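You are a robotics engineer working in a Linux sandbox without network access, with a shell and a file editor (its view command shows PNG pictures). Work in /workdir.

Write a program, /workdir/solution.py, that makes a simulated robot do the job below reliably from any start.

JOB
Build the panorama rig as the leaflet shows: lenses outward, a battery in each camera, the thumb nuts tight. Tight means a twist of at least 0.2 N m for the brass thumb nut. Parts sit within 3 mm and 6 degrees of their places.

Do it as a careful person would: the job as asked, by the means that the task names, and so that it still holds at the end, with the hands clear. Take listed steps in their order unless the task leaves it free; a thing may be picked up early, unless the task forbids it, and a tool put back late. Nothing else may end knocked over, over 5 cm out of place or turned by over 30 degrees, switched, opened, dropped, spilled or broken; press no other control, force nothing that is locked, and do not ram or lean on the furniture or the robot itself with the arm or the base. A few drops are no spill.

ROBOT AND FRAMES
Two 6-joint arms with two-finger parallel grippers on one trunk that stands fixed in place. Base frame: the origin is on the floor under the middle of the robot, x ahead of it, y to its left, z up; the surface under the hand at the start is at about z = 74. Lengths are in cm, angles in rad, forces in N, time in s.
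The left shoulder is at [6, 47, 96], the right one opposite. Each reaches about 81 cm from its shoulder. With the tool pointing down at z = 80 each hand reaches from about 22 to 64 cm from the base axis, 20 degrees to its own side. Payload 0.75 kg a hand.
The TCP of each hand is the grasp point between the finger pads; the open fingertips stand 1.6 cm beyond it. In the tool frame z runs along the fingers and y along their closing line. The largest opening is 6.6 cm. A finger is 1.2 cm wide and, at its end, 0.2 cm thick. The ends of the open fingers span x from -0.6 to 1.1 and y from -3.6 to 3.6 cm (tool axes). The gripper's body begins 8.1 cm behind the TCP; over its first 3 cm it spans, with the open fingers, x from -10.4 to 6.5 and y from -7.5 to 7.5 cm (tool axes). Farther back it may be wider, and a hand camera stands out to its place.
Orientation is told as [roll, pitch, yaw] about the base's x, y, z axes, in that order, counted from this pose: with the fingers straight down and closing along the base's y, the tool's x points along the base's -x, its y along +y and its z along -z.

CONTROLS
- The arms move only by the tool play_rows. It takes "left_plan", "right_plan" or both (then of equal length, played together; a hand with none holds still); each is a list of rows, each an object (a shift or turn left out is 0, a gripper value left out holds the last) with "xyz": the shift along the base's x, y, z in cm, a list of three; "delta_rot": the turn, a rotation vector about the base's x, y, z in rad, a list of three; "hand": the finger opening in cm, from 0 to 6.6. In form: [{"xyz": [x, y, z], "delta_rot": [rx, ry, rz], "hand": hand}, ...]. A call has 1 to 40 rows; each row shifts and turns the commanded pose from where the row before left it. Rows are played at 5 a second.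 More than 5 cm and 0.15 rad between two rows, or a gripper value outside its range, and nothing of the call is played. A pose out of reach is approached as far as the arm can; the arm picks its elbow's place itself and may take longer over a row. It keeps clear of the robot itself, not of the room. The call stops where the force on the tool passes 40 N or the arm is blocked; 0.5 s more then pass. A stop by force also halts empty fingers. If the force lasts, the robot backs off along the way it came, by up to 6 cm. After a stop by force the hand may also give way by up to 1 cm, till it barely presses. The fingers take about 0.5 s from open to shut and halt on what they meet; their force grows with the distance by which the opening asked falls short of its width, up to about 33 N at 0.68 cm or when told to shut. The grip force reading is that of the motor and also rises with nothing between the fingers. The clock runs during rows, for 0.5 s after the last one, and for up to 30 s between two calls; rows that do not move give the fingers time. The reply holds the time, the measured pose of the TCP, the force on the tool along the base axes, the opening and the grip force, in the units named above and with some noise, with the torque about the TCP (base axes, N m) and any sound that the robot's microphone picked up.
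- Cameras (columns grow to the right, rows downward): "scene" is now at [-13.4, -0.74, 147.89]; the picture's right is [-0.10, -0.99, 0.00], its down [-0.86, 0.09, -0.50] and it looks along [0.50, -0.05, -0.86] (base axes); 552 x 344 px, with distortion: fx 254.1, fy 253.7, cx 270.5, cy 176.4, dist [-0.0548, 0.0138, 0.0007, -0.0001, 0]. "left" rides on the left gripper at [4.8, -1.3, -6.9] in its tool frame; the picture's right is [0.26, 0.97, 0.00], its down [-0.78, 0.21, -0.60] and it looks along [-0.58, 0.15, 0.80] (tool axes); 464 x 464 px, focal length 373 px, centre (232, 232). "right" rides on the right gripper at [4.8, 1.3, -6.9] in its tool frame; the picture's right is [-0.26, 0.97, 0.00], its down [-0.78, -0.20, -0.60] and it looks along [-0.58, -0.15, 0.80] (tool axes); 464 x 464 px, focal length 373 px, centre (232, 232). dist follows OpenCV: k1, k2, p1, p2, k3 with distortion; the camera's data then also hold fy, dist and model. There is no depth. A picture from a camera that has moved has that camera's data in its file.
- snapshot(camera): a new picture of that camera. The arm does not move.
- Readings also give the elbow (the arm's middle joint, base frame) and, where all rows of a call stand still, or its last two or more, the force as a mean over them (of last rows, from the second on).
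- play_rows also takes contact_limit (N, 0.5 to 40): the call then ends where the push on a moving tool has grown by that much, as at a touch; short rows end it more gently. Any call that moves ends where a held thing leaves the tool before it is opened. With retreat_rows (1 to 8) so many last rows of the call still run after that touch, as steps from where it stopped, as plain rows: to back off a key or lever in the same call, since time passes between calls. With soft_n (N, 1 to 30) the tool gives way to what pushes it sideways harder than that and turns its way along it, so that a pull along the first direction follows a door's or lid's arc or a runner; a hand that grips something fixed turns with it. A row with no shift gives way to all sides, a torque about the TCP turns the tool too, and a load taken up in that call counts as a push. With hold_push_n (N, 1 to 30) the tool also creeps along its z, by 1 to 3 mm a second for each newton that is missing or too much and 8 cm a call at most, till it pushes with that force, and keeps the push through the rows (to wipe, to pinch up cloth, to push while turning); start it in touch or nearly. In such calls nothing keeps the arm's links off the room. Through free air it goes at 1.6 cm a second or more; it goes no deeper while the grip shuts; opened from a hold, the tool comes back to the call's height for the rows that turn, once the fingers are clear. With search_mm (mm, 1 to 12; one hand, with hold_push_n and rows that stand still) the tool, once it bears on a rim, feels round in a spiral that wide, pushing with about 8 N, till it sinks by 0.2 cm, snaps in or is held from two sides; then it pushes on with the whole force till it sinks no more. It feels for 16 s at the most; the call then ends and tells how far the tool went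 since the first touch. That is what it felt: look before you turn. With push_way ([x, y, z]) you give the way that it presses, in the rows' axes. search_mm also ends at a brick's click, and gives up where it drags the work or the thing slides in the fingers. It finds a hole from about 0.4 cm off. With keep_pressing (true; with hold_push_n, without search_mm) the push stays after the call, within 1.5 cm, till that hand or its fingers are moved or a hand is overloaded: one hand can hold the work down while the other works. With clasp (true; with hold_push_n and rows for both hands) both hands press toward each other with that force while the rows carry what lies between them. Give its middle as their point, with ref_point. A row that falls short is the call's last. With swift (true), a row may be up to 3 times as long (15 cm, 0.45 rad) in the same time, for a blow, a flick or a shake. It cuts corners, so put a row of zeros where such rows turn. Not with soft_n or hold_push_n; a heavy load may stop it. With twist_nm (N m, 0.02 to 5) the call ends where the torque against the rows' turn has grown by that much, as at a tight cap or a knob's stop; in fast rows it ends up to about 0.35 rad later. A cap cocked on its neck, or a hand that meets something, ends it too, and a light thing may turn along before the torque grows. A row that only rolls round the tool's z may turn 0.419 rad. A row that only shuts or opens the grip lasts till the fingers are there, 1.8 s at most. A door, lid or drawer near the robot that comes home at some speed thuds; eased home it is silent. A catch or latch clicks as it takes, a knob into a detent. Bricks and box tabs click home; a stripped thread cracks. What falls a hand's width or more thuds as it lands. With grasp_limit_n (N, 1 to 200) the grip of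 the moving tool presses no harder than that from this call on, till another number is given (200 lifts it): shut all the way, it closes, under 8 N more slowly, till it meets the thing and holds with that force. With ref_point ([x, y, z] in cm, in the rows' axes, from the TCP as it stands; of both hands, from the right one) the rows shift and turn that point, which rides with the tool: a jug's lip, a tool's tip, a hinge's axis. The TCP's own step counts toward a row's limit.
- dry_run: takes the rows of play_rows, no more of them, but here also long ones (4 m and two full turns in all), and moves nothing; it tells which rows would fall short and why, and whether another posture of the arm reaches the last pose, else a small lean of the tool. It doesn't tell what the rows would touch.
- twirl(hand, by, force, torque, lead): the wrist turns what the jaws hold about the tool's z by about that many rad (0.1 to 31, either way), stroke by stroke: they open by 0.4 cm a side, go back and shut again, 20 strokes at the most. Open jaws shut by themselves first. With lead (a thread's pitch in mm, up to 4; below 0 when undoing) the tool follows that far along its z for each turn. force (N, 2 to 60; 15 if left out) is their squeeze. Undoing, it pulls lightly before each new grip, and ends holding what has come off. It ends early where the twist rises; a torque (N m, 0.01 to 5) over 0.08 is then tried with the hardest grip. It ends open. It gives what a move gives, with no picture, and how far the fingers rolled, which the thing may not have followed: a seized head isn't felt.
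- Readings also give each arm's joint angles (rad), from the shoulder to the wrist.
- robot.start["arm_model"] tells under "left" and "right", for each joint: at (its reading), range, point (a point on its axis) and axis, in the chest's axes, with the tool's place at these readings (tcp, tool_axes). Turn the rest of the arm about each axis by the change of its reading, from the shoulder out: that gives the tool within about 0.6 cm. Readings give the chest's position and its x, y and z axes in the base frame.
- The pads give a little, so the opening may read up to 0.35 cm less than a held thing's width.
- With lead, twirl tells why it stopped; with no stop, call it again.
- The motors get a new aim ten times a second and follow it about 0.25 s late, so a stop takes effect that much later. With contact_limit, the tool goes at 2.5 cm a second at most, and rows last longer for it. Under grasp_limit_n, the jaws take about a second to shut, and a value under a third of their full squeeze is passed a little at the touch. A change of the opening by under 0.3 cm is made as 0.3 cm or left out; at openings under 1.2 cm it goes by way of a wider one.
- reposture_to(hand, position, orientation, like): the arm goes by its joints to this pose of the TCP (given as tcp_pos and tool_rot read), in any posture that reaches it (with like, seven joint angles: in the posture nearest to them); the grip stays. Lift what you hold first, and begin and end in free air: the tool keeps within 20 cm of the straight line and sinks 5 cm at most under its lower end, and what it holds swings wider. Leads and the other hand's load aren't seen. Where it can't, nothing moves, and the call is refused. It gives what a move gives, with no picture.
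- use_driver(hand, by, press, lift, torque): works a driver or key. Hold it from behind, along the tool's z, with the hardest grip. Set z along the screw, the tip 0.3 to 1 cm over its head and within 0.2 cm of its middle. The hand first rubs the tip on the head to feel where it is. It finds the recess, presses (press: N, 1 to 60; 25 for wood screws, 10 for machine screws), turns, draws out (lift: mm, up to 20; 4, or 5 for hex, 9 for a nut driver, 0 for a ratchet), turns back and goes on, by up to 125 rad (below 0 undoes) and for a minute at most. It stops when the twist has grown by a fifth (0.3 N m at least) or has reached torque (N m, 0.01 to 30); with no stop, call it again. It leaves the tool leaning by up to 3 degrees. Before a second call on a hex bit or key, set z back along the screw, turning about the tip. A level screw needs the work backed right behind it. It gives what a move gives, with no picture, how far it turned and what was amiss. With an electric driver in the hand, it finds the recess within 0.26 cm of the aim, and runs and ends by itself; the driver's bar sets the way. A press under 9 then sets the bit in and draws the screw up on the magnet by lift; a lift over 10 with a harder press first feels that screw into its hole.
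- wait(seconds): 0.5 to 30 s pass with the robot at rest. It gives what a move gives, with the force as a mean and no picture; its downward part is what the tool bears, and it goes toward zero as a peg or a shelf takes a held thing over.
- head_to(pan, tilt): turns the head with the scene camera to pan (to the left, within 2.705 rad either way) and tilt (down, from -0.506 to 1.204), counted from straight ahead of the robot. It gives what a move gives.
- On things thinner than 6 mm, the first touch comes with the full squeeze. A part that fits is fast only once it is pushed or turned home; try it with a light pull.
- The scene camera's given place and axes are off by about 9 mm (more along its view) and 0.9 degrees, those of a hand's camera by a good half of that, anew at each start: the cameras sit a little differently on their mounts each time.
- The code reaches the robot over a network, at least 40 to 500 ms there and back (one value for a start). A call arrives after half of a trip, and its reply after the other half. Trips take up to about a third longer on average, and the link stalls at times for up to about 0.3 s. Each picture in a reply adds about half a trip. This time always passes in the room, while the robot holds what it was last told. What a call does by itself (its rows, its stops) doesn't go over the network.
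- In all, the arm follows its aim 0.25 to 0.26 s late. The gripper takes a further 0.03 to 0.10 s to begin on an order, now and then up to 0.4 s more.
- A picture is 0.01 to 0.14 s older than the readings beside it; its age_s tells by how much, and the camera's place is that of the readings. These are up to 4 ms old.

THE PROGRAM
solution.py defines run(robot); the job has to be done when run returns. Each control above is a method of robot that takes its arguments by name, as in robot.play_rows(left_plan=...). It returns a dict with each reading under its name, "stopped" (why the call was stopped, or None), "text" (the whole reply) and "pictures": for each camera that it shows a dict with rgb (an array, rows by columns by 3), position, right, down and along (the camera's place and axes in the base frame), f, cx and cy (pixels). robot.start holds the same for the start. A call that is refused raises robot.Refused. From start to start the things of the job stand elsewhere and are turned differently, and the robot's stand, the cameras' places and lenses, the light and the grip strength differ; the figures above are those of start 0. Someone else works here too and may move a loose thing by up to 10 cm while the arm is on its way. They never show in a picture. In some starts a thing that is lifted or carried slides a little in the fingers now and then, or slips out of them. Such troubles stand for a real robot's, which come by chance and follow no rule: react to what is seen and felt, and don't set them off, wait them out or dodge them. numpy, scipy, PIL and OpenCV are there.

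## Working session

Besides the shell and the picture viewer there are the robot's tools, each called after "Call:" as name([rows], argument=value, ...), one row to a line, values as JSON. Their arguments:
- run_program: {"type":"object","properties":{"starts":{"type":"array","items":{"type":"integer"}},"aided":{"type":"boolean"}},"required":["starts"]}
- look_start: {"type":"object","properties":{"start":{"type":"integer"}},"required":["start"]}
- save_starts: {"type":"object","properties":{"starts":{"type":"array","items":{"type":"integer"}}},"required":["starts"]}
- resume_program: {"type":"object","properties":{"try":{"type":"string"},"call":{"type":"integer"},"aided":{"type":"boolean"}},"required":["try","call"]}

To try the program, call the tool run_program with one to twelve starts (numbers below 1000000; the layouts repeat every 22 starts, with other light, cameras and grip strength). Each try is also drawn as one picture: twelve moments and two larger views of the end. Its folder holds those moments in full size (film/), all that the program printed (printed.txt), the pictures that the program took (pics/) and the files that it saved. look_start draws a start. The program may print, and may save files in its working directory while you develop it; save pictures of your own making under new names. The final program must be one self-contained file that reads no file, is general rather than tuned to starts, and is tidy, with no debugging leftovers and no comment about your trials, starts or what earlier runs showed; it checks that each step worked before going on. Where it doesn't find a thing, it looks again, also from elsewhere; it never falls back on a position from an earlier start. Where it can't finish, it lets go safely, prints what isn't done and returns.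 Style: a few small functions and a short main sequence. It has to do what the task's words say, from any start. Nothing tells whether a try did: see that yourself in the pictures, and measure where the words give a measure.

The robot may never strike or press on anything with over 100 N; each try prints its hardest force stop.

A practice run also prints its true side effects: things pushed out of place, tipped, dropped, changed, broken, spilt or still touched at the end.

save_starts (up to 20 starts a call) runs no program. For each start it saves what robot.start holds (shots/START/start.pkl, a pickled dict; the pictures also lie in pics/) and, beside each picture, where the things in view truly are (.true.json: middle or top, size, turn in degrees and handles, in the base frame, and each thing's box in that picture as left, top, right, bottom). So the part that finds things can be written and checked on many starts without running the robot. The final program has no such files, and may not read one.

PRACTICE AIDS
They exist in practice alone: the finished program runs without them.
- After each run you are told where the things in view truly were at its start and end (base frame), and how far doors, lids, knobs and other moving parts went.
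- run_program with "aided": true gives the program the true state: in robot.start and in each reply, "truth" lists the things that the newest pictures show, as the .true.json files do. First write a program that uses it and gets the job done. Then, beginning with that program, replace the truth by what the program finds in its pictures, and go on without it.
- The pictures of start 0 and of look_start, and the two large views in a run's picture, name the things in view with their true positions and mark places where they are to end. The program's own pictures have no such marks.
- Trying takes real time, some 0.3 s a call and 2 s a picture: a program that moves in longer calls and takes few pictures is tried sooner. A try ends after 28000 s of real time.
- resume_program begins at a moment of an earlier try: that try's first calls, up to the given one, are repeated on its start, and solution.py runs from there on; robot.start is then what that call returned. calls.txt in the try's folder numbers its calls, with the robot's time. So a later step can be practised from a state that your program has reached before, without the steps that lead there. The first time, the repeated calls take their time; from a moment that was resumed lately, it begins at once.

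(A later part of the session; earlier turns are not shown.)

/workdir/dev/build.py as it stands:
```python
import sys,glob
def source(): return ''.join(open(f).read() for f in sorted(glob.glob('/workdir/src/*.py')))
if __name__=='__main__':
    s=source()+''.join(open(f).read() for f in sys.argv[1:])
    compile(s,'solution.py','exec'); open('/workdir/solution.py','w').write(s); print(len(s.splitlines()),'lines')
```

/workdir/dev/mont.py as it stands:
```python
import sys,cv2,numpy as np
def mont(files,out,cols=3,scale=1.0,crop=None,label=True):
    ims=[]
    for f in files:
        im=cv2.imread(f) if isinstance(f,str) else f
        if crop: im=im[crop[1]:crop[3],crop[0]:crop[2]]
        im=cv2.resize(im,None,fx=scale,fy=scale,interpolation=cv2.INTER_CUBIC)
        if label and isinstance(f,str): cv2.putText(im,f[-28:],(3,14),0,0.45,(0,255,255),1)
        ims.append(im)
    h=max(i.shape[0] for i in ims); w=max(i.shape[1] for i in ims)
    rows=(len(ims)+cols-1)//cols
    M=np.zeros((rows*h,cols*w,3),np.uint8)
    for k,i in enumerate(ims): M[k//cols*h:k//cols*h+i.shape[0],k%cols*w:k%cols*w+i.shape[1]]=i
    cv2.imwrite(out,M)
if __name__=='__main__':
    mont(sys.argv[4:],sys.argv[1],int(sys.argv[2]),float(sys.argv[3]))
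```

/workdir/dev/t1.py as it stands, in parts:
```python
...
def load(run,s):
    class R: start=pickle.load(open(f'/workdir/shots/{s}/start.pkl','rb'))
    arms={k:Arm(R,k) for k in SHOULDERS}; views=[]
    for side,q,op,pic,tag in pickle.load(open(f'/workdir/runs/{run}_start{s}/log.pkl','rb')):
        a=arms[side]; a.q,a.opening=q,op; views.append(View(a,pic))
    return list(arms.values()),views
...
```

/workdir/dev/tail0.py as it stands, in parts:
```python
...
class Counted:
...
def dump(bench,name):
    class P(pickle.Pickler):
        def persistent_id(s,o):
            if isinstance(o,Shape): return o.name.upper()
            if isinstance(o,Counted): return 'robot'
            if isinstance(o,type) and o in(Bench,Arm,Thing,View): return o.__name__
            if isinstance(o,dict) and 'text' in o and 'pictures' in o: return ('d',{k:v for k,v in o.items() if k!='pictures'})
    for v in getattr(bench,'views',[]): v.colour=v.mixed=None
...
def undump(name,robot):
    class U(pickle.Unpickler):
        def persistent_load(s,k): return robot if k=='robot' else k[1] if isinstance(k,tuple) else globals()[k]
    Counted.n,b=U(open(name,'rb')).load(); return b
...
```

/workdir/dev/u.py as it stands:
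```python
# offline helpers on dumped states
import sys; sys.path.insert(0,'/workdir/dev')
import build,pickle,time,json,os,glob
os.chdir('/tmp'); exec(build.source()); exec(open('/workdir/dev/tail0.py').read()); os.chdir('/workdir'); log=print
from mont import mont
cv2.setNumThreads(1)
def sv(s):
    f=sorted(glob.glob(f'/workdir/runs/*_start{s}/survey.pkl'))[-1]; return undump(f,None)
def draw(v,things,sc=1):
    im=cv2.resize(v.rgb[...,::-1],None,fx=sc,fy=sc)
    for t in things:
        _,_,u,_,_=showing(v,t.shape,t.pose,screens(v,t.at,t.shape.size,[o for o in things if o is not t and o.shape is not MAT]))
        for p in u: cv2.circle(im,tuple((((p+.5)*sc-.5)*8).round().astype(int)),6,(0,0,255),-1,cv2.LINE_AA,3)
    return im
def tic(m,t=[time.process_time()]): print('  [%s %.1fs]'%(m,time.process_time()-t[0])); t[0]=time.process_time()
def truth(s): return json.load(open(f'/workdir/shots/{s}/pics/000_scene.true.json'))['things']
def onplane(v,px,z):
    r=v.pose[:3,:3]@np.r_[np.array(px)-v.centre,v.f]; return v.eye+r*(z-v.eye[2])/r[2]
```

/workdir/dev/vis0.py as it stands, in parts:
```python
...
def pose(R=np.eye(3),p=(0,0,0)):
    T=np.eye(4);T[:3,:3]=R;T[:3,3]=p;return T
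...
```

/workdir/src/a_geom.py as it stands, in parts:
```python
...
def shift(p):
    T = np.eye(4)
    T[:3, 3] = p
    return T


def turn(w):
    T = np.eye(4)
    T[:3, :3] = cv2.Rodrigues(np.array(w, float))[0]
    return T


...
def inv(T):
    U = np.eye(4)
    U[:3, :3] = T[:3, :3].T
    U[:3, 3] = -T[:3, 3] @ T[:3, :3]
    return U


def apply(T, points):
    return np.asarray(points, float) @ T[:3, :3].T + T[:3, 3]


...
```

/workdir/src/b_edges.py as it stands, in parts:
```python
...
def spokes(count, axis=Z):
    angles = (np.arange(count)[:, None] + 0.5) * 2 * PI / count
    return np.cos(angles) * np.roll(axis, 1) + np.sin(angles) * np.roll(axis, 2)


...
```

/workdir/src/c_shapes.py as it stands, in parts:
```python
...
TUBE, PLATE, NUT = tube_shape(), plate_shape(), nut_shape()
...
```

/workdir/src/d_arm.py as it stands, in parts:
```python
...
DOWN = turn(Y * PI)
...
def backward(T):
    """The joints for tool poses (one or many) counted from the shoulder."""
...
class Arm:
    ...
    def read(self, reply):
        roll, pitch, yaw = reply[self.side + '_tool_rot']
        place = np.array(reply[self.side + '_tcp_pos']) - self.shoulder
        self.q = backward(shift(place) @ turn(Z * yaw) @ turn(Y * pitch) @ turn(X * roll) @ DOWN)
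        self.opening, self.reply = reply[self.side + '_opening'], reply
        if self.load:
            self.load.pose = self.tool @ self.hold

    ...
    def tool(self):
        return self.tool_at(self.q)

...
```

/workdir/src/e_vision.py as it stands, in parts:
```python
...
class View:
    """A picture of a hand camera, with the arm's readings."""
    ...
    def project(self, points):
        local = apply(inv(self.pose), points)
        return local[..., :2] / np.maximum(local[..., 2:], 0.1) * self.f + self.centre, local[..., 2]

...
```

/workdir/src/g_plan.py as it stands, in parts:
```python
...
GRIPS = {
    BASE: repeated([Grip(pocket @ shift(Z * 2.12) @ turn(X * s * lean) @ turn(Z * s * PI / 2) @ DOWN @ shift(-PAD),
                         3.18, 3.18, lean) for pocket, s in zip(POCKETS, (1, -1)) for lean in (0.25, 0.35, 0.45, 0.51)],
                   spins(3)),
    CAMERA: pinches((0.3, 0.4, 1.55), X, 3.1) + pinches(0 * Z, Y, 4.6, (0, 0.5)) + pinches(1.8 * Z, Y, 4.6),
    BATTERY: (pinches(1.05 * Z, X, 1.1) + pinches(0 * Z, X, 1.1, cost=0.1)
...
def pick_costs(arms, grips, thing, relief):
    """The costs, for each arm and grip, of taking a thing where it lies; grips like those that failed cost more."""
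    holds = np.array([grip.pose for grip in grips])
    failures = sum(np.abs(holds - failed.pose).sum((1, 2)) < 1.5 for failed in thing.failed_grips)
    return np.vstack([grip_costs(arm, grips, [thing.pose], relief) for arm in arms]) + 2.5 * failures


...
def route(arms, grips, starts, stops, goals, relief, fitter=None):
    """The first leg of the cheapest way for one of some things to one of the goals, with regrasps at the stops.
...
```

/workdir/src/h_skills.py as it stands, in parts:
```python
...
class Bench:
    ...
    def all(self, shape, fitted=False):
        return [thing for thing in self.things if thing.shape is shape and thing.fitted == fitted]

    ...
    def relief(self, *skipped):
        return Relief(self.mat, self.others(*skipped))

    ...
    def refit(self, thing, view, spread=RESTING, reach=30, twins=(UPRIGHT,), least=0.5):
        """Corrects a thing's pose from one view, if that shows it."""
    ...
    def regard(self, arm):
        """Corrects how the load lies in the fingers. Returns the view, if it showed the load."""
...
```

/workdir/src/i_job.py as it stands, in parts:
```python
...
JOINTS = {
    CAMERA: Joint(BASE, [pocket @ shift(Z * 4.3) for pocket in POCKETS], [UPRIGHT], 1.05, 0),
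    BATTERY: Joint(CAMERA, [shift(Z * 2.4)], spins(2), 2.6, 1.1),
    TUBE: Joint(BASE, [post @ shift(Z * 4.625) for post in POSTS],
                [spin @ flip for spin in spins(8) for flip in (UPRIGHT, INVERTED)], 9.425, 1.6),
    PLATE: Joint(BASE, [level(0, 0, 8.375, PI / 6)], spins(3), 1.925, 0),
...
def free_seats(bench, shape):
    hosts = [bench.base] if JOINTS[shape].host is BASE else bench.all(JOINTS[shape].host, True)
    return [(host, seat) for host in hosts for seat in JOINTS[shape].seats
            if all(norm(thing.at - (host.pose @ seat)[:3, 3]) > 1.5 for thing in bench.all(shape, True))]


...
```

View /workdir/runs/029_start5/film.png

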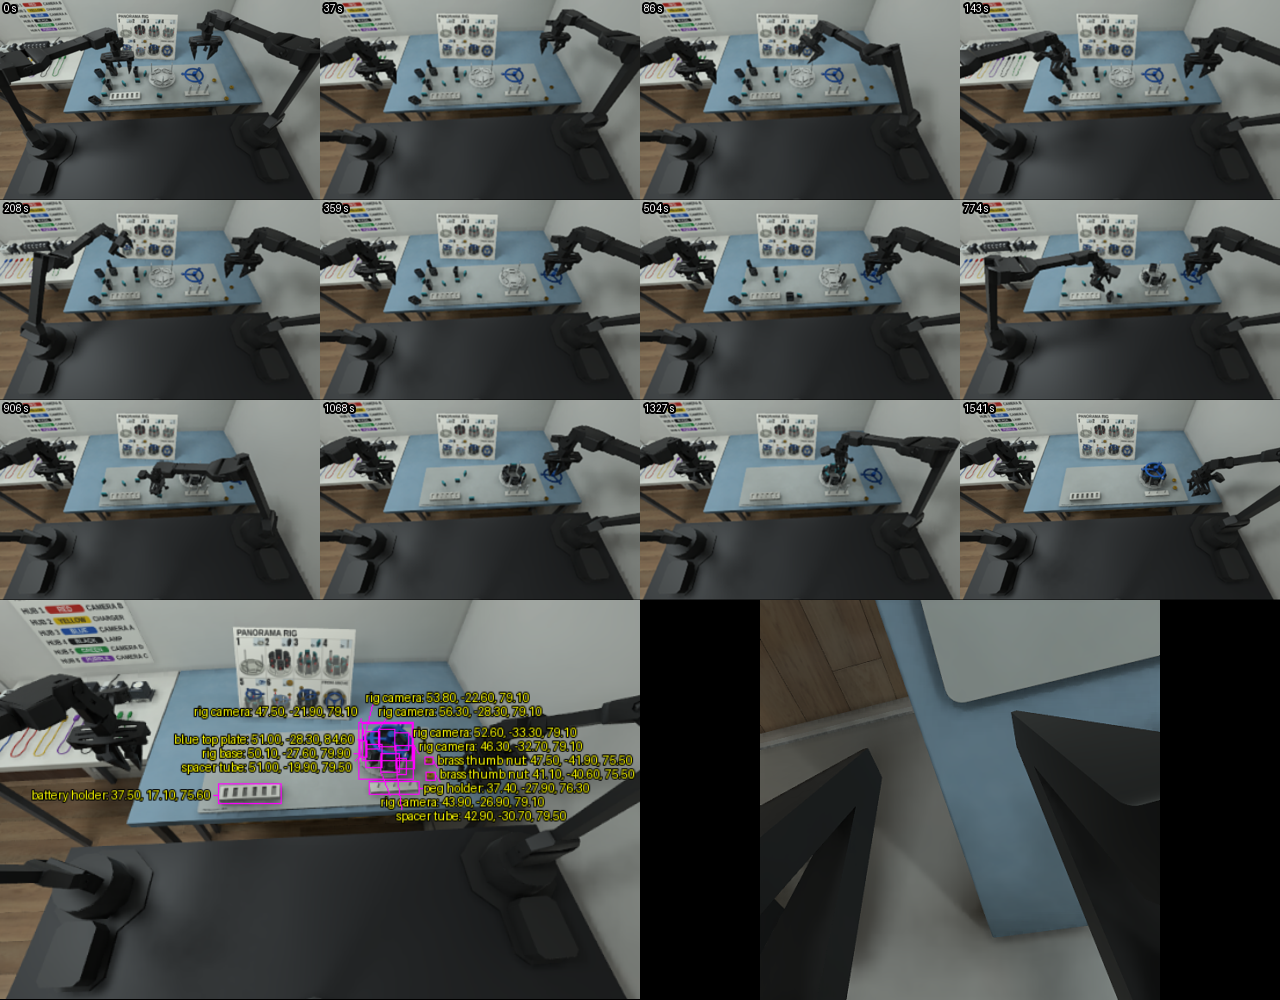

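```bash
cd /workdir && grep -n "hold plate" runs/*/log.txt | cut -c1-150; cat runs/029_start7/pics/664_right.json | head -c 600; echo; ls runs/029_start7/pics | tail -14 | tr '\n' ' '; grep -c snapshot runs/029_start7/calls.txt; grep -n snapshot runs/029_start7/calls.txt | tail -6
```

```text
runs/013_start0/log.txt:24:[91]   hold plate 0.83 52 [-0.03  0.01 -0.02] [-0.21 -0.12 -0.2 ] 2.68
runs/013_start13/log.txt:24:[93]   hold plate 0.81 52 [-0.02  0.01 -0.  ] [ 0.07  0.17 -0.69] 2.68
runs/014_start0/log.txt:6:[91]   hold plate 0.80 52 [-0.06  0.02 -0.07] [-0.69 -0.26  0.13] 2.68
runs/016_start1/log.txt:6:[96]   hold plate 0.85 63 [-0.02  0.02 -0.06] [-0.1  -0.14  0.01] 2.73
runs/017_start1/log.txt:38:[557]   hold plate 0.84 65 [ 0.03  0.01 -0.05] [ 0.13  0.24 -0.01] 2.73
runs/029_start3/log.txt:27:[116]   hold plate 0.78 18 [-0.   -0.03 -0.09] [-0.05  0.08 -0.13] 2.67
runs/029_start4/log.txt:29:[118]   hold plate 0.83 46 [-0.01 -0.02 -0.18] [0.29 0.22 0.08] 2.69
runs/029_start4/log.txt:295:[609]   hold plate 0.81 45 [ 0.01  0.02 -0.05] [-0.1   0.16  0.2 ] 2.69
runs/029_start5/log.txt:25:[106]   hold plate 0.81 38 [-0.01  0.02 -0.1 ] [-0.3  -0.36  0.25] 2.7
runs/029_start5/log.txt:312:[594]   hold plate 0.70 24 [-0.16 -0.07  0.15] [ 0.32 -1.42 -0.03] 2.7
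runs/029_start7/log.txt:37:[132]   hold plate 0.83 40 [ 0.    0.01 -0.07] [-0.44  0.2  -0.23] 2.68
runs/029_start7/log.txt:334:[648]   hold plate 0.80 36 [ 0.36  0.13 -0.57] [-0.09  1.54  0.04] 2.68
runs/029_start7/log.txt:339:[660]   hold plate 0.78 35 [ 0.15  0.   -0.09] [0.19 1.65 0.14] 2.68
runs/029_start7/log.txt:344:[668]   hold plate 0.62 39 [-0.08  0.07 -0.35] [-0.43 -2.67 -3.3 ] 2.72
runs/029_start7/log.txt:351:[682]   hold plate 0.72 37 [ 0.08 -0.02 -0.14] [-0.27  2.24 -1.06] 2.69
{"position": [34.81, -40.32, 97.2], "right": [-0.5228, 0.8524, 0.005], "down": [0.6836, 0.4157, 0.5999], "along": [0.5092, 0.3171, -0.8001], "f": 372.7, "cx": 232.0, "cy": 232.0, "age_s": 0.109}
689_right.json 689_right.png 697_right.json 697_right.png 699_right.json 699_right.png 706_right.json 706_right.png 719_right.json 719_right.png 727_right.json 727_right.png 741_right.json 741_right.png 158
639:639 1393.5 s snapshot
641:641 1400.4 s snapshot
648:648 1412.7 s snapshot
660:660 1426.5 s snapshot
668:668 1450.8 s snapshot
682:682 1478.9 s snapshot
```

```bash
cd /workdir && cat >> dev/u.py <<'EOF'
def pic_at(run,call):
    calls=[int(l.split()[0]) for l in open(f'/workdir/runs/{run}/calls.txt') if 'snapshot' in l]
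    fs=sorted((f for f in glob.glob(f'/workdir/runs/{run}/pics/*.png') if not os.path.basename(f).startswith('000')),key=lambda f:int(os.path.basename(f).split('_')[0]))
    assert len(fs)==len(calls),(len(fs),len(calls))
    f=fs[calls.index(call)]; d=json.load(open(f[:-3]+'json')); d['rgb']=cv2.imread(f)[...,::-1].copy(); d['side']='left' if 'left' in f else 'right'; return d
GIVEN={}
def view_at(b,run,call,opening):
    d=pic_at(run,call); a=getattr(b,d['side'])
    C=np.eye(4); C[:3]=np.c_[d['right'],d['down'],d['along'],d['position']]; U,_,V=np.linalg.svd(C[:3,:3]); C[:3,:3]=U@V
    j=json.load(open(f'/workdir/runs/{run}/pics/000_{a.side}.json')) if os.path.exists(f'/workdir/runs/{run}/pics/000_{a.side}.json') else None
    s=int(run.split('start')[1]); st=pickle.load(open(f'/workdir/shots/{s}/start.pkl','rb')); j=st['pictures'][a.side]
    C0=np.eye(4); C0[:3]=np.c_[j['right'],j['down'],j['along'],j['position']]; U,_,V=np.linalg.svd(C0[:3,:3]); C0[:3,:3]=U@V
    r,p,y=st[a.side+'_tool_rot']; T0=shift(st[a.side+'_tcp_pos'])@turn(Z*y)@turn(Y*p)@turn(X*r)@DOWN
    a.q=backward(shift(-a.shoulder)@C@inv(inv(T0)@C0)); a.opening=opening
    return View(a,d)
EOF
cat > dev/h1.py <<'EOF'
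exec(open('/workdir/dev/u.py').read())
show=lambda *a:None
def hold_of(b):
    j=JOINTS[PLATE]; seats=[(h,s@t) for h,s in free_seats(b,PLATE) for t in j.twins]; goals=[h.pose@s for h,s in seats]
    p=b.all(PLATE)[0]; leg=route(b.arms,GRIPS[PLATE],[(p,pick_costs(b.arms,GRIPS[PLATE],p,b.relief(p)))],[],goals,b.relief(p),b.right)
    return p,inv(leg.grip.pose)
ims=[]
for run,st,calls in (('029_start7',639,(648,660,668)),('029_start5',585,(594,)),('029_start4',600,(609,))):
    b=undump(f'runs/{run}/s{st}.pkl',None); p,H=hold_of(b); a=b.right
    for c in calls:
        v=view_at(b,run,c,2.68); a.load,a.hold=p,H; a.snap=lambda:v; p.pose=v.tool@H
        if c==calls[0] and len(sys.argv)>1: ims.append(draw(v,[p],2))
        b.regard(a); ims.append(draw(v,[p],2))
mont(ims[:6],'view/a.png',3,0.62)
EOF
ls shots | tr '\n' ' '; python3 dev/h1.py 1
```

```text
0 1 10 11 12 13 14 15 16 17 18 19 2 3 4 5 6 7 8 9 route plate [2.01]
  hold plate 0.74 42 [-0.05  0.01  0.07] [ 0.13 -0.42  0.31] 2.68
  hold plate 0.72 43 [-0.01 -0.06  0.21] [-0.45  0.04  0.1 ] 2.68
  hold plate 0.41 48 [-0.04  0.13 -0.12] [ 0.39 -1.78 -2.63] 2.68
route plate [2.01]
  hold plate 0.68 24 [-0.15 -0.03 -0.08] [-0.34 -0.64  0.11] 2.68
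route plate [2.02]
  hold plate 0.72 48 [0.05 0.1  0.05] [-0.5  -2.15  0.54] 2.68
```

View /workdir/view/a.png

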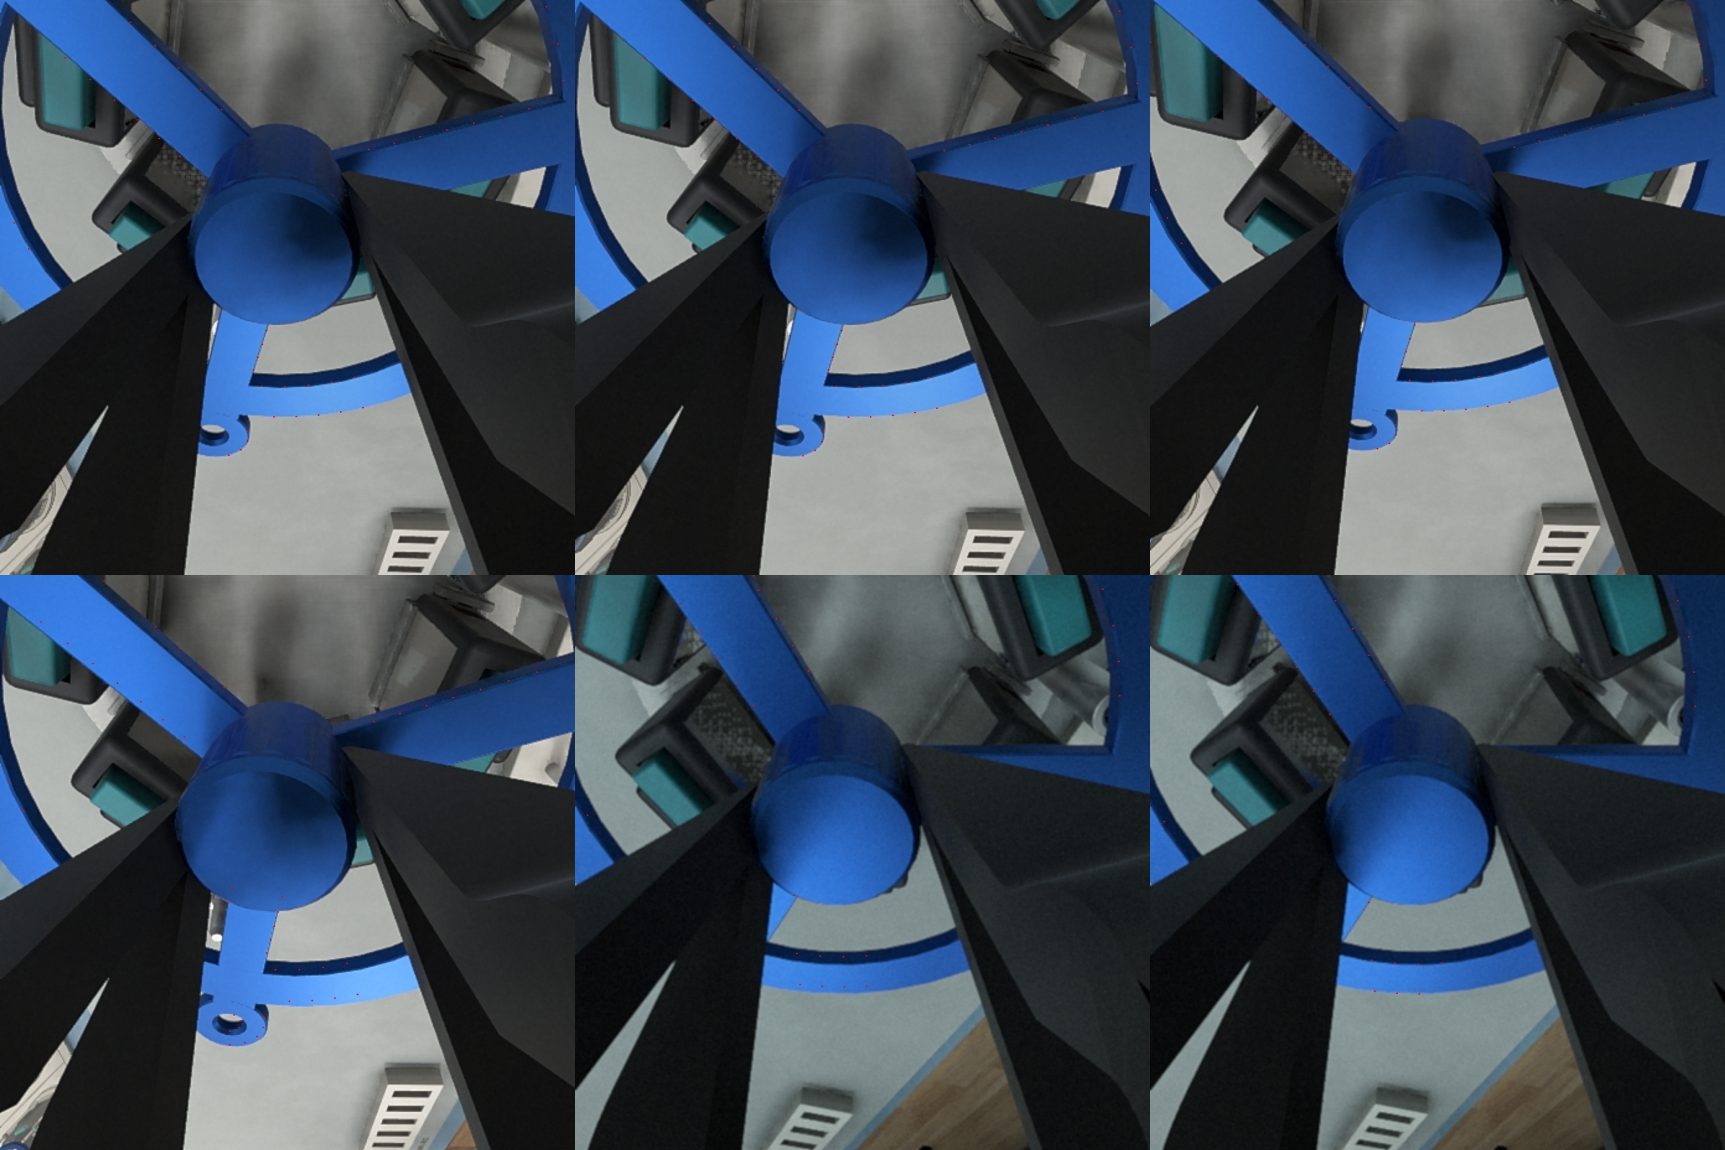

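```bash
cd /workdir && cat > dev/h2.py <<'EOF'
exec(open('/workdir/dev/h1.py').read().split('ims=[]')[0])
ims=[]
def circ(v,im,P,r,z,col,sc=3,c=(0,0)):
    u=v.project(apply(P,np.c_[r*spokes(48)[:,:2]+c,np.full(48,z)]))[0]
    for p in u: cv2.circle(im,tuple((((p+.5)*sc-.5)*8).round().astype(int)),9,col,-1,cv2.LINE_AA,3)
for run,st,c,op in (('029_start7',639,648,2.68),('029_start4',600,609,2.68),('029_start7',639,641,4.2)):
    b=undump(f'runs/{run}/s{st}.pkl',None); p,H=hold_of(b); a=b.right
    v=view_at(b,run,c,op); a.load,a.hold=p,H; a.snap=lambda:v
    if op<3: b.regard(a)
    else: b.refit(p,v)
    im=cv2.resize(v.rgb[...,::-1],None,fx=3,fy=3,interpolation=cv2.INTER_CUBIC)
    circ(v,im,p.pose,1.3,2.86,(0,0,255)); circ(v,im,p.pose,1.4,2.5,(0,255,0)); circ(v,im,p.pose,1.3,.48,(0,255,255)); circ(v,im,p.pose,5.4,0,(255,0,255));circ(v,im,p.pose,5.4,.48,(0,0,255))
    ims.append(im[200:1100,400:1000] if op<3 else im[:900,400:1000])
mont(ims,'view/a.png',3,1)
EOF
python3 dev/h2.py
```

```text
route plate [2.01]
  hold plate 0.74 42 [-0.05  0.01  0.07] [ 0.13 -0.42  0.31] 2.68
route plate [2.02]
  hold plate 0.72 48 [0.05 0.1  0.05] [-0.5  -2.15  0.54] 2.68
route plate [2.01]
  refit plate 0.84 112 [-0.03  0.03  0.02] [0.04 0.08 0.07]
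```

View /workdir/view/a.png

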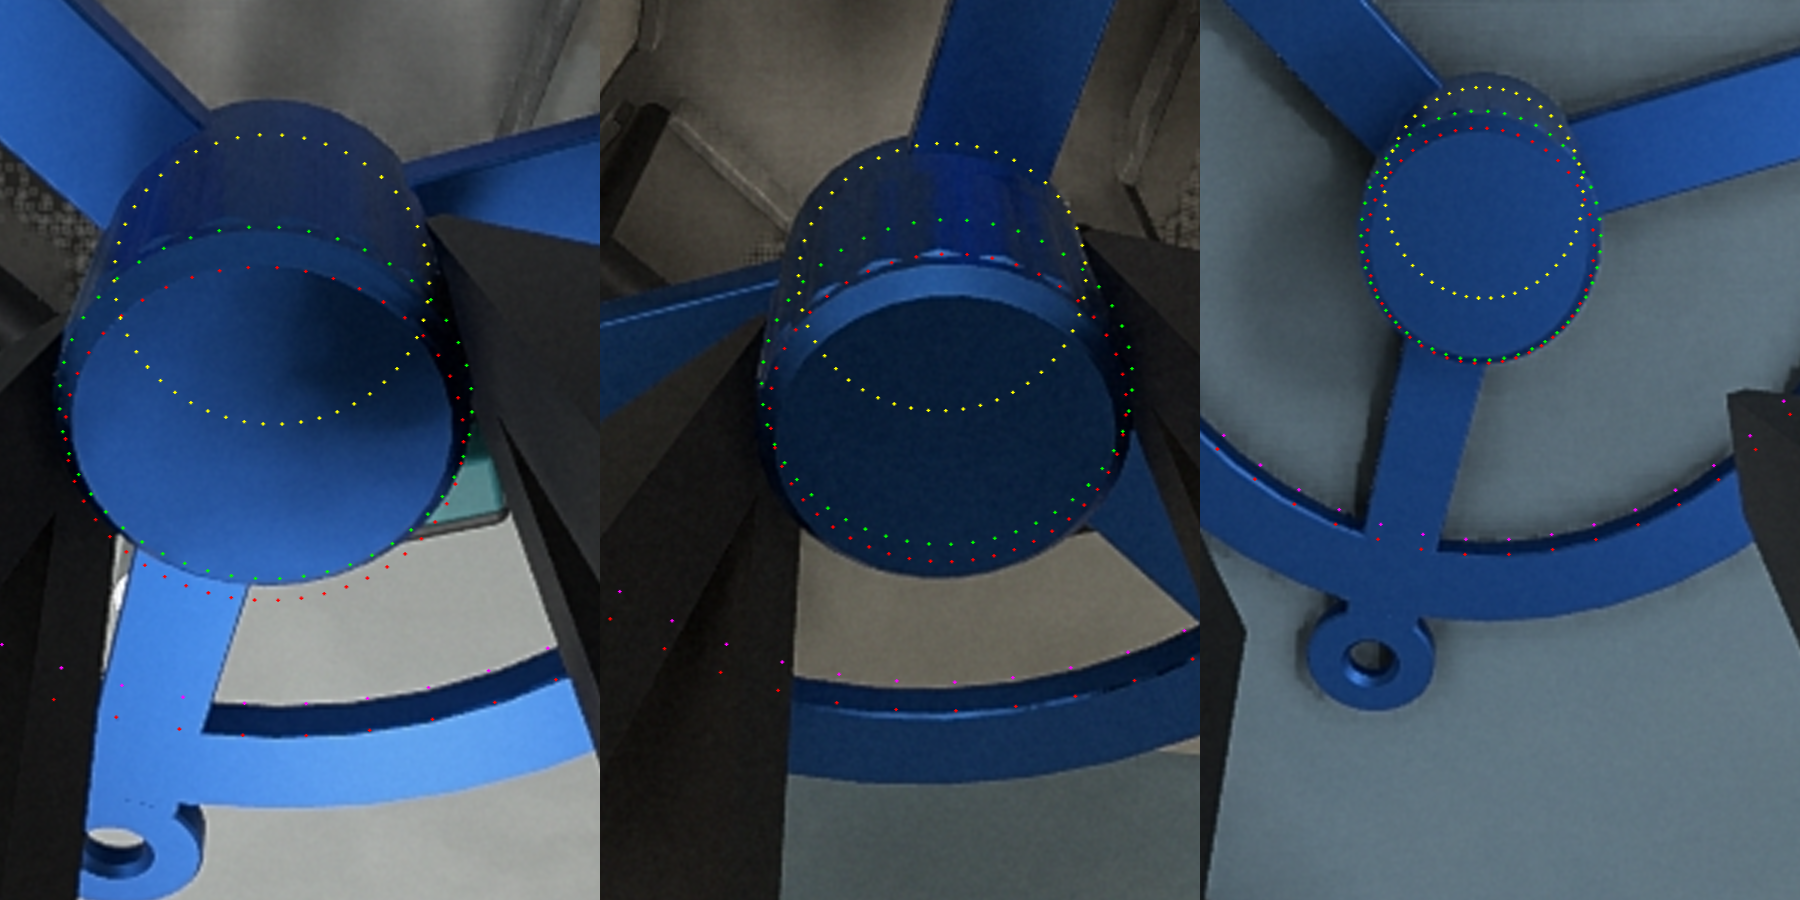

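```bash
cd /workdir && wc -l src/*.py dev/*.py && cat src/a_geom.py src/b_edges.py src/c_shapes.py
```

```text
   139 src/a_geom.py
    76 src/b_edges.py
   129 src/c_shapes.py
   216 src/d_arm.py
   185 src/e_vision.py
   135 src/f_world.py
   141 src/g_plan.py
   325 src/h_skills.py
   249 src/i_job.py
    17 dev/b1.py
    11 dev/b2.py
    21 dev/b3.py
    80 dev/base0.py
     5 dev/build.py
    12 dev/c1.py
    32 dev/cal0.py
    23 dev/f1.py
    17 dev/f2.py
    24 dev/fake.py
    14 dev/g1.py
    82 dev/geo.py
    13 dev/geo2.py
    21 dev/geo3.py
    14 dev/h1.py
    14 dev/h2.py
    27 dev/k1.py
    25 dev/k2.py
     7 dev/lay.py
    14 dev/m1.py
    16 dev/mont.py
    22 dev/p1.py
    19 dev/p2.py
    13 dev/p3.py
    12 dev/p4.py
    25 dev/q.py
    12 dev/q2.py
    15 dev/t0.py
    38 dev/t1.py
    29 dev/t2.py
    21 dev/t3.py
    22 dev/t4.py
    14 dev/t5.py
    12 dev/t6.py
    13 dev/t7.py
    40 dev/tail0.py
    33 dev/u.py
    99 dev/vis0.py
    26 dev/x1.py
    37 dev/x10.py
    40 dev/x11.py
    23 dev/x12.py
    21 dev/x2.py
    31 dev/x3.py
    18 dev/x4.py
     4 dev/x5.py
     7 dev/x6.py
    27 dev/x7.py
    16 dev/x8.py
    33 dev/x9.py
    10 dev/z.py
  2816 total
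import itertools
from collections import namedtuple

import cv2
import numpy as np
from scipy.optimize import least_squares

X, Y, Z = np.eye(3)
PI = np.pi
TABLE, MAT_TOP, PLATFORM_TOP, WALL_Y = 74.0, 74.8, 83.4, -61.0
CELL, CORNER, CELLS = 0.25, np.array([17.0, -74.0]), (280, 520)  # the grid of all maps of the table
GRID = np.indices(CELLS, np.float32)
PLACES = CORNER + CELL * np.moveaxis(GRID, 0, -1)


# ---------------------------------------------------------------- geometry (cm, rad; poses are 4 x 4)

def unit(v):
    return v / np.maximum(np.linalg.norm(v, axis=-1, keepdims=True), 1e-9)


def norm(v):
    return float(np.linalg.norm(v))


def cross(a, b):
    return a[..., [1, 2, 0]] * b[..., [2, 0, 1]] - a[..., [2, 0, 1]] * b[..., [1, 2, 0]]


def shift(p):
    T = np.eye(4)
    T[:3, 3] = p
    return T


def turn(w):
    T = np.eye(4)
    T[:3, :3] = cv2.Rodrigues(np.array(w, float))[0]
    return T


def step_pose(x):
    """The pose for a shift x[:3] and a rotation vector x[3:]."""
    T = turn(x[3:6])
    T[:3, 3] = x[:3]
    return T


def rotvec(T):
    w = np.array([T[2, 1] - T[1, 2], T[0, 2] - T[2, 0], T[1, 0] - T[0, 1]]) / 2
    sine, cosine = norm(w), (np.trace(T[:3, :3]) - 1) / 2
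    if sine < 1e-6 and cosine < 0:
        return cv2.Rodrigues(T[:3, :3].copy())[0].ravel()
    return unit(w) * np.arctan2(sine, cosine) if sine > 1e-6 else w


def pose_step(T):
    return np.r_[T[:3, 3], rotvec(T)]


def inv(T):
    U = np.eye(4)
    U[:3, :3] = T[:3, :3].T
    U[:3, 3] = -T[:3, 3] @ T[:3, :3]
    return U


def apply(T, points):
    return np.asarray(points, float) @ T[:3, :3].T + T[:3, 3]


def level(x, y, z, yaw=0.0):
    return step_pose([x, y, z, 0, 0, yaw])


def yaw_of(T):
    return np.arctan2(T[1, 0], T[0, 0])


def rot_only(T):
    return shift(-T[:3, 3]) @ T


def spun(T, yaw):
    return shift(T[:3, 3]) @ turn(Z * yaw) @ rot_only(T)


def spins(count, whole=2 * PI):
    return [turn(Z * whole * k / count) for k in range(count)]


def slab(centre, half, yaw=0.0):
    """A box as a solid: six planes (n, d), with n.p + d < 0 inside."""
    normals = np.r_[np.eye(3), -np.eye(3)]
    return moved(level(*centre, yaw), np.c_[normals, -np.tile(half, 2)])


def moved(T, solids):
    return solids @ inv(T)


def hidden(eye, points, solids):
    """Which points have one of the solids between them and the eye."""
    if len(solids) == 0 or len(points) == 0:
        return np.zeros(len(points), bool)
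    planes = solids.transpose(1, 0, 2)
    a = (planes[..., :3] @ eye + planes[..., 3])[..., None]
    b = planes[..., :3] @ points.T + planes[..., 3:]
    t = a / np.where(np.abs(a - b) < 1e-9, 1e-9, a - b)
    enter = np.where(a > 0, np.where(b > 0, 2, t), 0).max(0)
    leave = np.where(b > 0, np.where(a > 0, -1, t), 1).min(0)
    return (enter < leave).any(0)


def distance(points, solids):
    """How far the nearest of the points is outside the solids (below 0: inside)."""
    if len(solids) == 0 or len(points) == 0:
        return 99.0
    return float((solids[..., :3] @ points.T + solids[..., 3:]).max(1).min())


def inside(pose, low, high):
    """The map of the cells that lie in a rectangle of the pose's frame."""
    local = (PLACES - pose[:2, 3]) @ pose[:2, :2]
    return ((local > low) & (local < high)).all(-1)


def away(point):
    """The map of the distances from a point."""
    return np.linalg.norm(PLACES - point[:2], axis=-1)


def cell_of(point):
    return tuple(np.clip((point[:2] - CORNER) / CELL + 0.5, 0, np.subtract(CELLS, 1)).astype(int))


def cheapest(costs):
    return np.unravel_index(costs.argmin(), costs.shape)


# ---------------------------------------------------------------- edge models
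# An edge sample is a row: point, tangent, two normals, rounding radius, and whether its sign is known.
# Seen along a ray, its dark side is m = tangent x ray; it shows where m has no part against either normal.

def samples(*columns):
    count = len(columns[0])
    return np.hstack([np.broadcast_to(c, (count, 3)) for c in columns[:4]]
                     + [np.full((count, 1), float(c)) for c in columns[4:]])


def along(a, b, gap):
    a, b = np.array(a, float), np.array(b, float)
    count = max(1, round(norm(b - a) / gap))
    return a + (np.arange(count)[:, None] + 0.5) / count * (b - a)


def outline(points, tangent, n1, n2, radius=0.0, signed=1):
    """Where two faces meet, seen against what lies behind."""
    return np.vstack([samples(points, s * tangent, n1, n2, radius, signed) for s in (1, -1)])


def mark(points, face, dark, signed=1):
    """A border drawn on a face, with the dark side towards `dark`."""
    return samples(points, cross(dark, face), dark, dark, 0, signed)


def box_edges(centre, half, radius=0.0, gap=0.5, signed=1):
    rows, core = [], np.array(half) - radius
    for k, s1, s2 in itertools.product(range(3), (1, -1), (1, -1)):
        t, n1, n2 = np.roll(np.eye(3), -k, 0) * [[1], [s1], [s2]]
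        middle = centre + (n1 + n2) * core
        rows.append(outline(along(middle - t * core, middle + t * core, gap), t, n1, n2, radius, signed))
    return np.vstack(rows)


def patch(centre, face, half, bright=1, gap=0.5):
    """A rectangle on a face; `half` is 0 along the face's normal."""
    rows, (u, v) = [], np.eye(3)[np.abs(face) < 0.5]
    for out, t in ((u, v), (-u, v), (v, u), (-v, u)):
        middle = centre + out * half
        rows.append(mark(along(middle - t * half, middle + t * half, gap), face, bright * out))
    return np.vstack(rows)


def spokes(count, axis=Z):
    angles = (np.arange(count)[:, None] + 0.5) * 2 * PI / count
    return np.cos(angles) * np.roll(axis, 1) + np.sin(angles) * np.roll(axis, 2)


def disc(centre, face, radius, count, bright=1):
    out = spokes(count, np.abs(face))
    return mark(centre + radius * out, face, bright * out)


def rod(a, b, radius, gap=0.6, signed=1):
    return outline(along(a, b, gap), unit(np.subtract(b, a)), 0, 0, radius, signed)


def drum(centre, radius, half, count, fillet=0.0, signed=1, bore=False):
    """The outline of an upright cylinder, or of a hole."""
    out, s = spokes(count), -1 if bore else 1
    return np.vstack([outline(centre + (radius - fillet) * out + up * (half - fillet), cross(Z, out), s * out, up,
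                              fillet, signed) for up in (Z, -Z)])


def placed(T, edges):
    edges = edges.copy()
    edges[:, :12] = (edges[:, :12].reshape(-1, 3) @ T[:3, :3].T).reshape(-1, 12)
    edges[:, :3] += T[:3, 3]
    return edges


def around(count, edges):
    return np.vstack([placed(turn(Z * 2 * PI * k / count), edges) for k in range(count)])


# ---------------------------------------------------------------- the things of the job

POCKET_RADIUS, POST_RADIUS = 5.955, 7.8
FLOOR_OF_BASE, WALL_TOP, POST_TOP = 0.875, 2.05, 10.3
POCKETS = [turn(Z * k * PI / 3) @ shift(X * POCKET_RADIUS) for k in range(6)]
POSTS = [turn(Z * (1 + 4 * k) * PI / 6) @ shift(X * POST_RADIUS) for k in range(3)]
UPRIGHT, FLAT, SIDEWAYS, INVERTED = np.eye(4), turn(Y * PI / 2), turn(X * PI / 2), turn(X * PI)
HALF_TURNS = [np.eye(4)] + [turn(axis * PI) for axis in (X, Y, Z)]


def skin(boxes, gap):
    """Points all over the faces of boxes, each given as centre, half sizes and perhaps a yaw."""
    parts = []
    for centre, half, *yaw in boxes:
        grid = np.array([*itertools.product(*(np.linspace(-h, h, int(np.ceil(2 * h / gap)) + 1) for h in half))])
        parts.append(apply(level(*centre, *yaw), grid[(np.abs(grid) > np.array(half) - 1e-6).any(1)]))
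    return np.vstack(parts)


class Shape:
    """A kind of thing: the colour mix in which it is bright, its edges, and the boxes that it fills."""

    def __init__(self, name, colour, edges, boxes, cores=(), gap=0.7):
        self.name, self.colour, self.edges = name, colour, np.vstack(edges)
        self.solids = np.array([slab(*box) for box in boxes])
        self.cores = np.array([slab(*box) for box in cores]).reshape(-1, 6, 4)
        self.corners, points = np.array([skin([box], 99) for box in boxes]), skin(boxes, gap)
        self.points = points[np.unique((points * 2 / gap).round(), axis=0, return_index=True)[1]]
        self.size = np.linalg.norm(points, axis=1).max()


def round_boxes(z, radius, half, count=4):
    a = PI / count / 2
    return [((0, 0, z), (radius * np.cos(a), radius * np.sin(a), half), 2 * a * k) for k in range(count)]


def ring_boxes(count, centre, half, start=0.0):
    yaws = start + np.arange(count) * 2 * PI / count
    return [(apply(turn(Z * yaw), centre), half, yaw) for yaw in yaws]


def base_shape():
    walls = [((4.495, 0), (0.128, 1.872)), ((7.417, 0), (0.13, 1.872)),
             ((6.205, 2.512), (1.025, 0.13)), ((6.205, -2.512), (1.025, 0.13))]
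    tops = np.vstack([patch(np.r_[c, WALL_TOP], Z, np.r_[h, 0], gap=0.6) for c, h in walls])
    edges = [around(6, tops), disc(Z * FLOOR_OF_BASE, Z, 9.1, 90)]
    edges += [placed(post, rod(Z * 1.2, Z * 9.8, 0.28, 0.8, signed=0)) for post in POSTS]
    posts = ring_boxes(3, (POST_RADIUS, 0, POST_TOP / 2), (0.27, 0.27, POST_TOP / 2), PI / 6)
    boxes = round_boxes(FLOOR_OF_BASE / 2, 9.1, FLOOR_OF_BASE / 2, 6) + posts
    for c, h in walls:
        boxes += ring_boxes(6, (*c, 1.45), (*h, WALL_TOP - 1.45))
    return Shape('base', GREY, edges, boxes)


def camera_shape():
    """x is the way the lens looks, z the way the slot opens."""
    body, block, lens = (1.25, 2.3, 3.3), (0.3, 1.32, 1.32), np.array([1.545, 0.4, 1.55])
    edges = [box_edges(0 * Z, body, 0.38), box_edges(lens, block, 0.235, 0.4),
             patch(Z * 3.3, Z, np.array([0.607, 1.66, 0]), gap=0.3),
             disc(lens + X * 0.355, X, 1.16, 14, -1), disc(lens + X * 0.355, X, 0.93, 14)]
    return Shape('camera', (0, -0.5, -0.5), edges, [(0 * Z, body), (lens, block)],
                 [(0 * Z, (1.12, 2.17, 3.17)), (lens - X * 0.15, (0.35, 1.22, 1.22))])


def battery_shape():
    body = (0.55, 1.6, 1.7)
    labels = [patch(face * 0.55 - Z * 0.4, face, np.array([0, 1.33, 0.95]), -1, 0.4) for face in (X, -X)]
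    return Shape('battery', (-1, 1.5, -0.5), [box_edges(0 * Z, body, 0.14, 0.25)] + labels, [(0 * Z, body)], gap=0.6)


def tube_shape():
    edges = [rod(Z * -3.6, Z * 3.6, 0.7, 0.3, signed=0), disc(Z * 3.72, Z, 0.39, 16, -1),
             disc(Z * 3.72, Z, 0.69, 16), drum(0 * Z, 0.7, 3.75, 16, signed=0)[32:]]
    return Shape('tube', GREY, edges, round_boxes(0, 0.7, 3.75), gap=0.5)


def plate_shape():
    top = Z * 0.48
    ring = np.vstack([disc(top, Z, 6.67, 66), disc(top, Z, 5.4, 54, -1)])
    ring = ring[np.cos(3 * np.arctan2(ring[:, 1], ring[:, 0])) < 0.87]
    eye = disc(top + X * POST_RADIUS, Z, 1.09, 14)
    arm = [eye[eye[:, 6] > -0.6], disc(top + X * POST_RADIUS, Z, 0.42, 8, -1)]
    arm += [mark(along(top + (1.7, 0.6 * s, 0), top + (5, 0.6 * s, 0), 0.5), Z, s * Y) for s in (1, -1)]
    boxes = (ring_boxes(12, (6.0, 0, 0.24), (0.6, 1.7, 0.24)) + ring_boxes(3, (3.5, 0, 0.24), (3.5, 0.6, 0.24))
             + ring_boxes(3, (POST_RADIUS, 0, 0.24), (1, 1, 0.24)) + round_boxes(1.43, 1.4, 1.43))
    return Shape('plate', (0, -1, 1), [ring, around(3, np.vstack(arm))], boxes, round_boxes(1.7, 1.3, 1.2, 2))


def nut_shape():
    """The origin is the middle of the knurled head; the collar is below it."""
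    edges = [drum(0 * Z, 1.3, 0.49, 28, 0.05), rod(Z * -0.4, Z * 0.4, 1.3, 0.2), drum(Z * -0.75, 0.93, 0.25, 20)[40:],
             disc(Z * 0.5, Z, 0.335, 14, -1), disc(-Z, -Z, 0.4, 14, -1)]
    return Shape('nut', (0, 1, -1), edges, round_boxes(0, 1.3, 0.5) + round_boxes(-0.75, 0.93, 0.25),
                 round_boxes(0, 1.24, 0.43), gap=0.5)


def holder_shape(name, half, height, slots=0, pegs=()):
    edges = [patch(Z * height, Z, np.r_[half, 0], gap=0.6)]
    edges += [patch(Z * height + Y * 3 * (k - (slots - 1) / 2), Z, np.array([1.74, 0.68, 0]), -1) for k in range(slots)]
    return Shape(name, GREY, edges, [(Z * height / 2, (*half, height / 2))] + [((0, y, 2), (0.2, 0.2, 2)) for y in pegs])


GREY, MAT_HALF, PEGS = (1 / 3,) * 3, np.array([16.5, 40]), (-5, 0, 5)
BASE, CAMERA, BATTERY = base_shape(), camera_shape(), battery_shape()
TUBE, PLATE, NUT = tube_shape(), plate_shape(), nut_shape()
TRAY, STAND = holder_shape('tray', (2.5, 9.3), 1.6, 6), holder_shape('stand', (1.8, 7.5), 1.0, pegs=PEGS)
RIG = Shape('rig', GREY, [BASE.edges], round_boxes(5.5, 9.2, 5.5), gap=9)
MAT = Shape('mat', (1, 0, -1), [patch(0 * Z, Z, np.r_[MAT_HALF, 0], gap=1.5)], [(-Z * 0.4, (*MAT_HALF, 0.4))], gap=40)
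LEAFLET = Shape('leaflet', (1, 0, -1), [mark(along(Y * -21, Y * 21, 0.5), Z, -X)],
                [((2 * k + 0.8, 0, 1.65 * (k + 1)), (1.1, 21.5, 1.65 * (k + 1))) for k in range(9)], gap=40)


class Thing:
    def __init__(self, shape, pose):
        self.shape, self.pose = shape, pose
        self.fitted, self.failed_grips, self.times_parked = False, [], 0
        self.tight, self.strokes = False, 0

    @property
    def at(self):
        return self.pose[:3, 3]

    def points(self):
        return apply(self.pose, self.shape.points)

    def gap_to(self, other):
        return distance(np.vstack([self.at, self.points()]), moved(other.pose, other.shape.solids))
```

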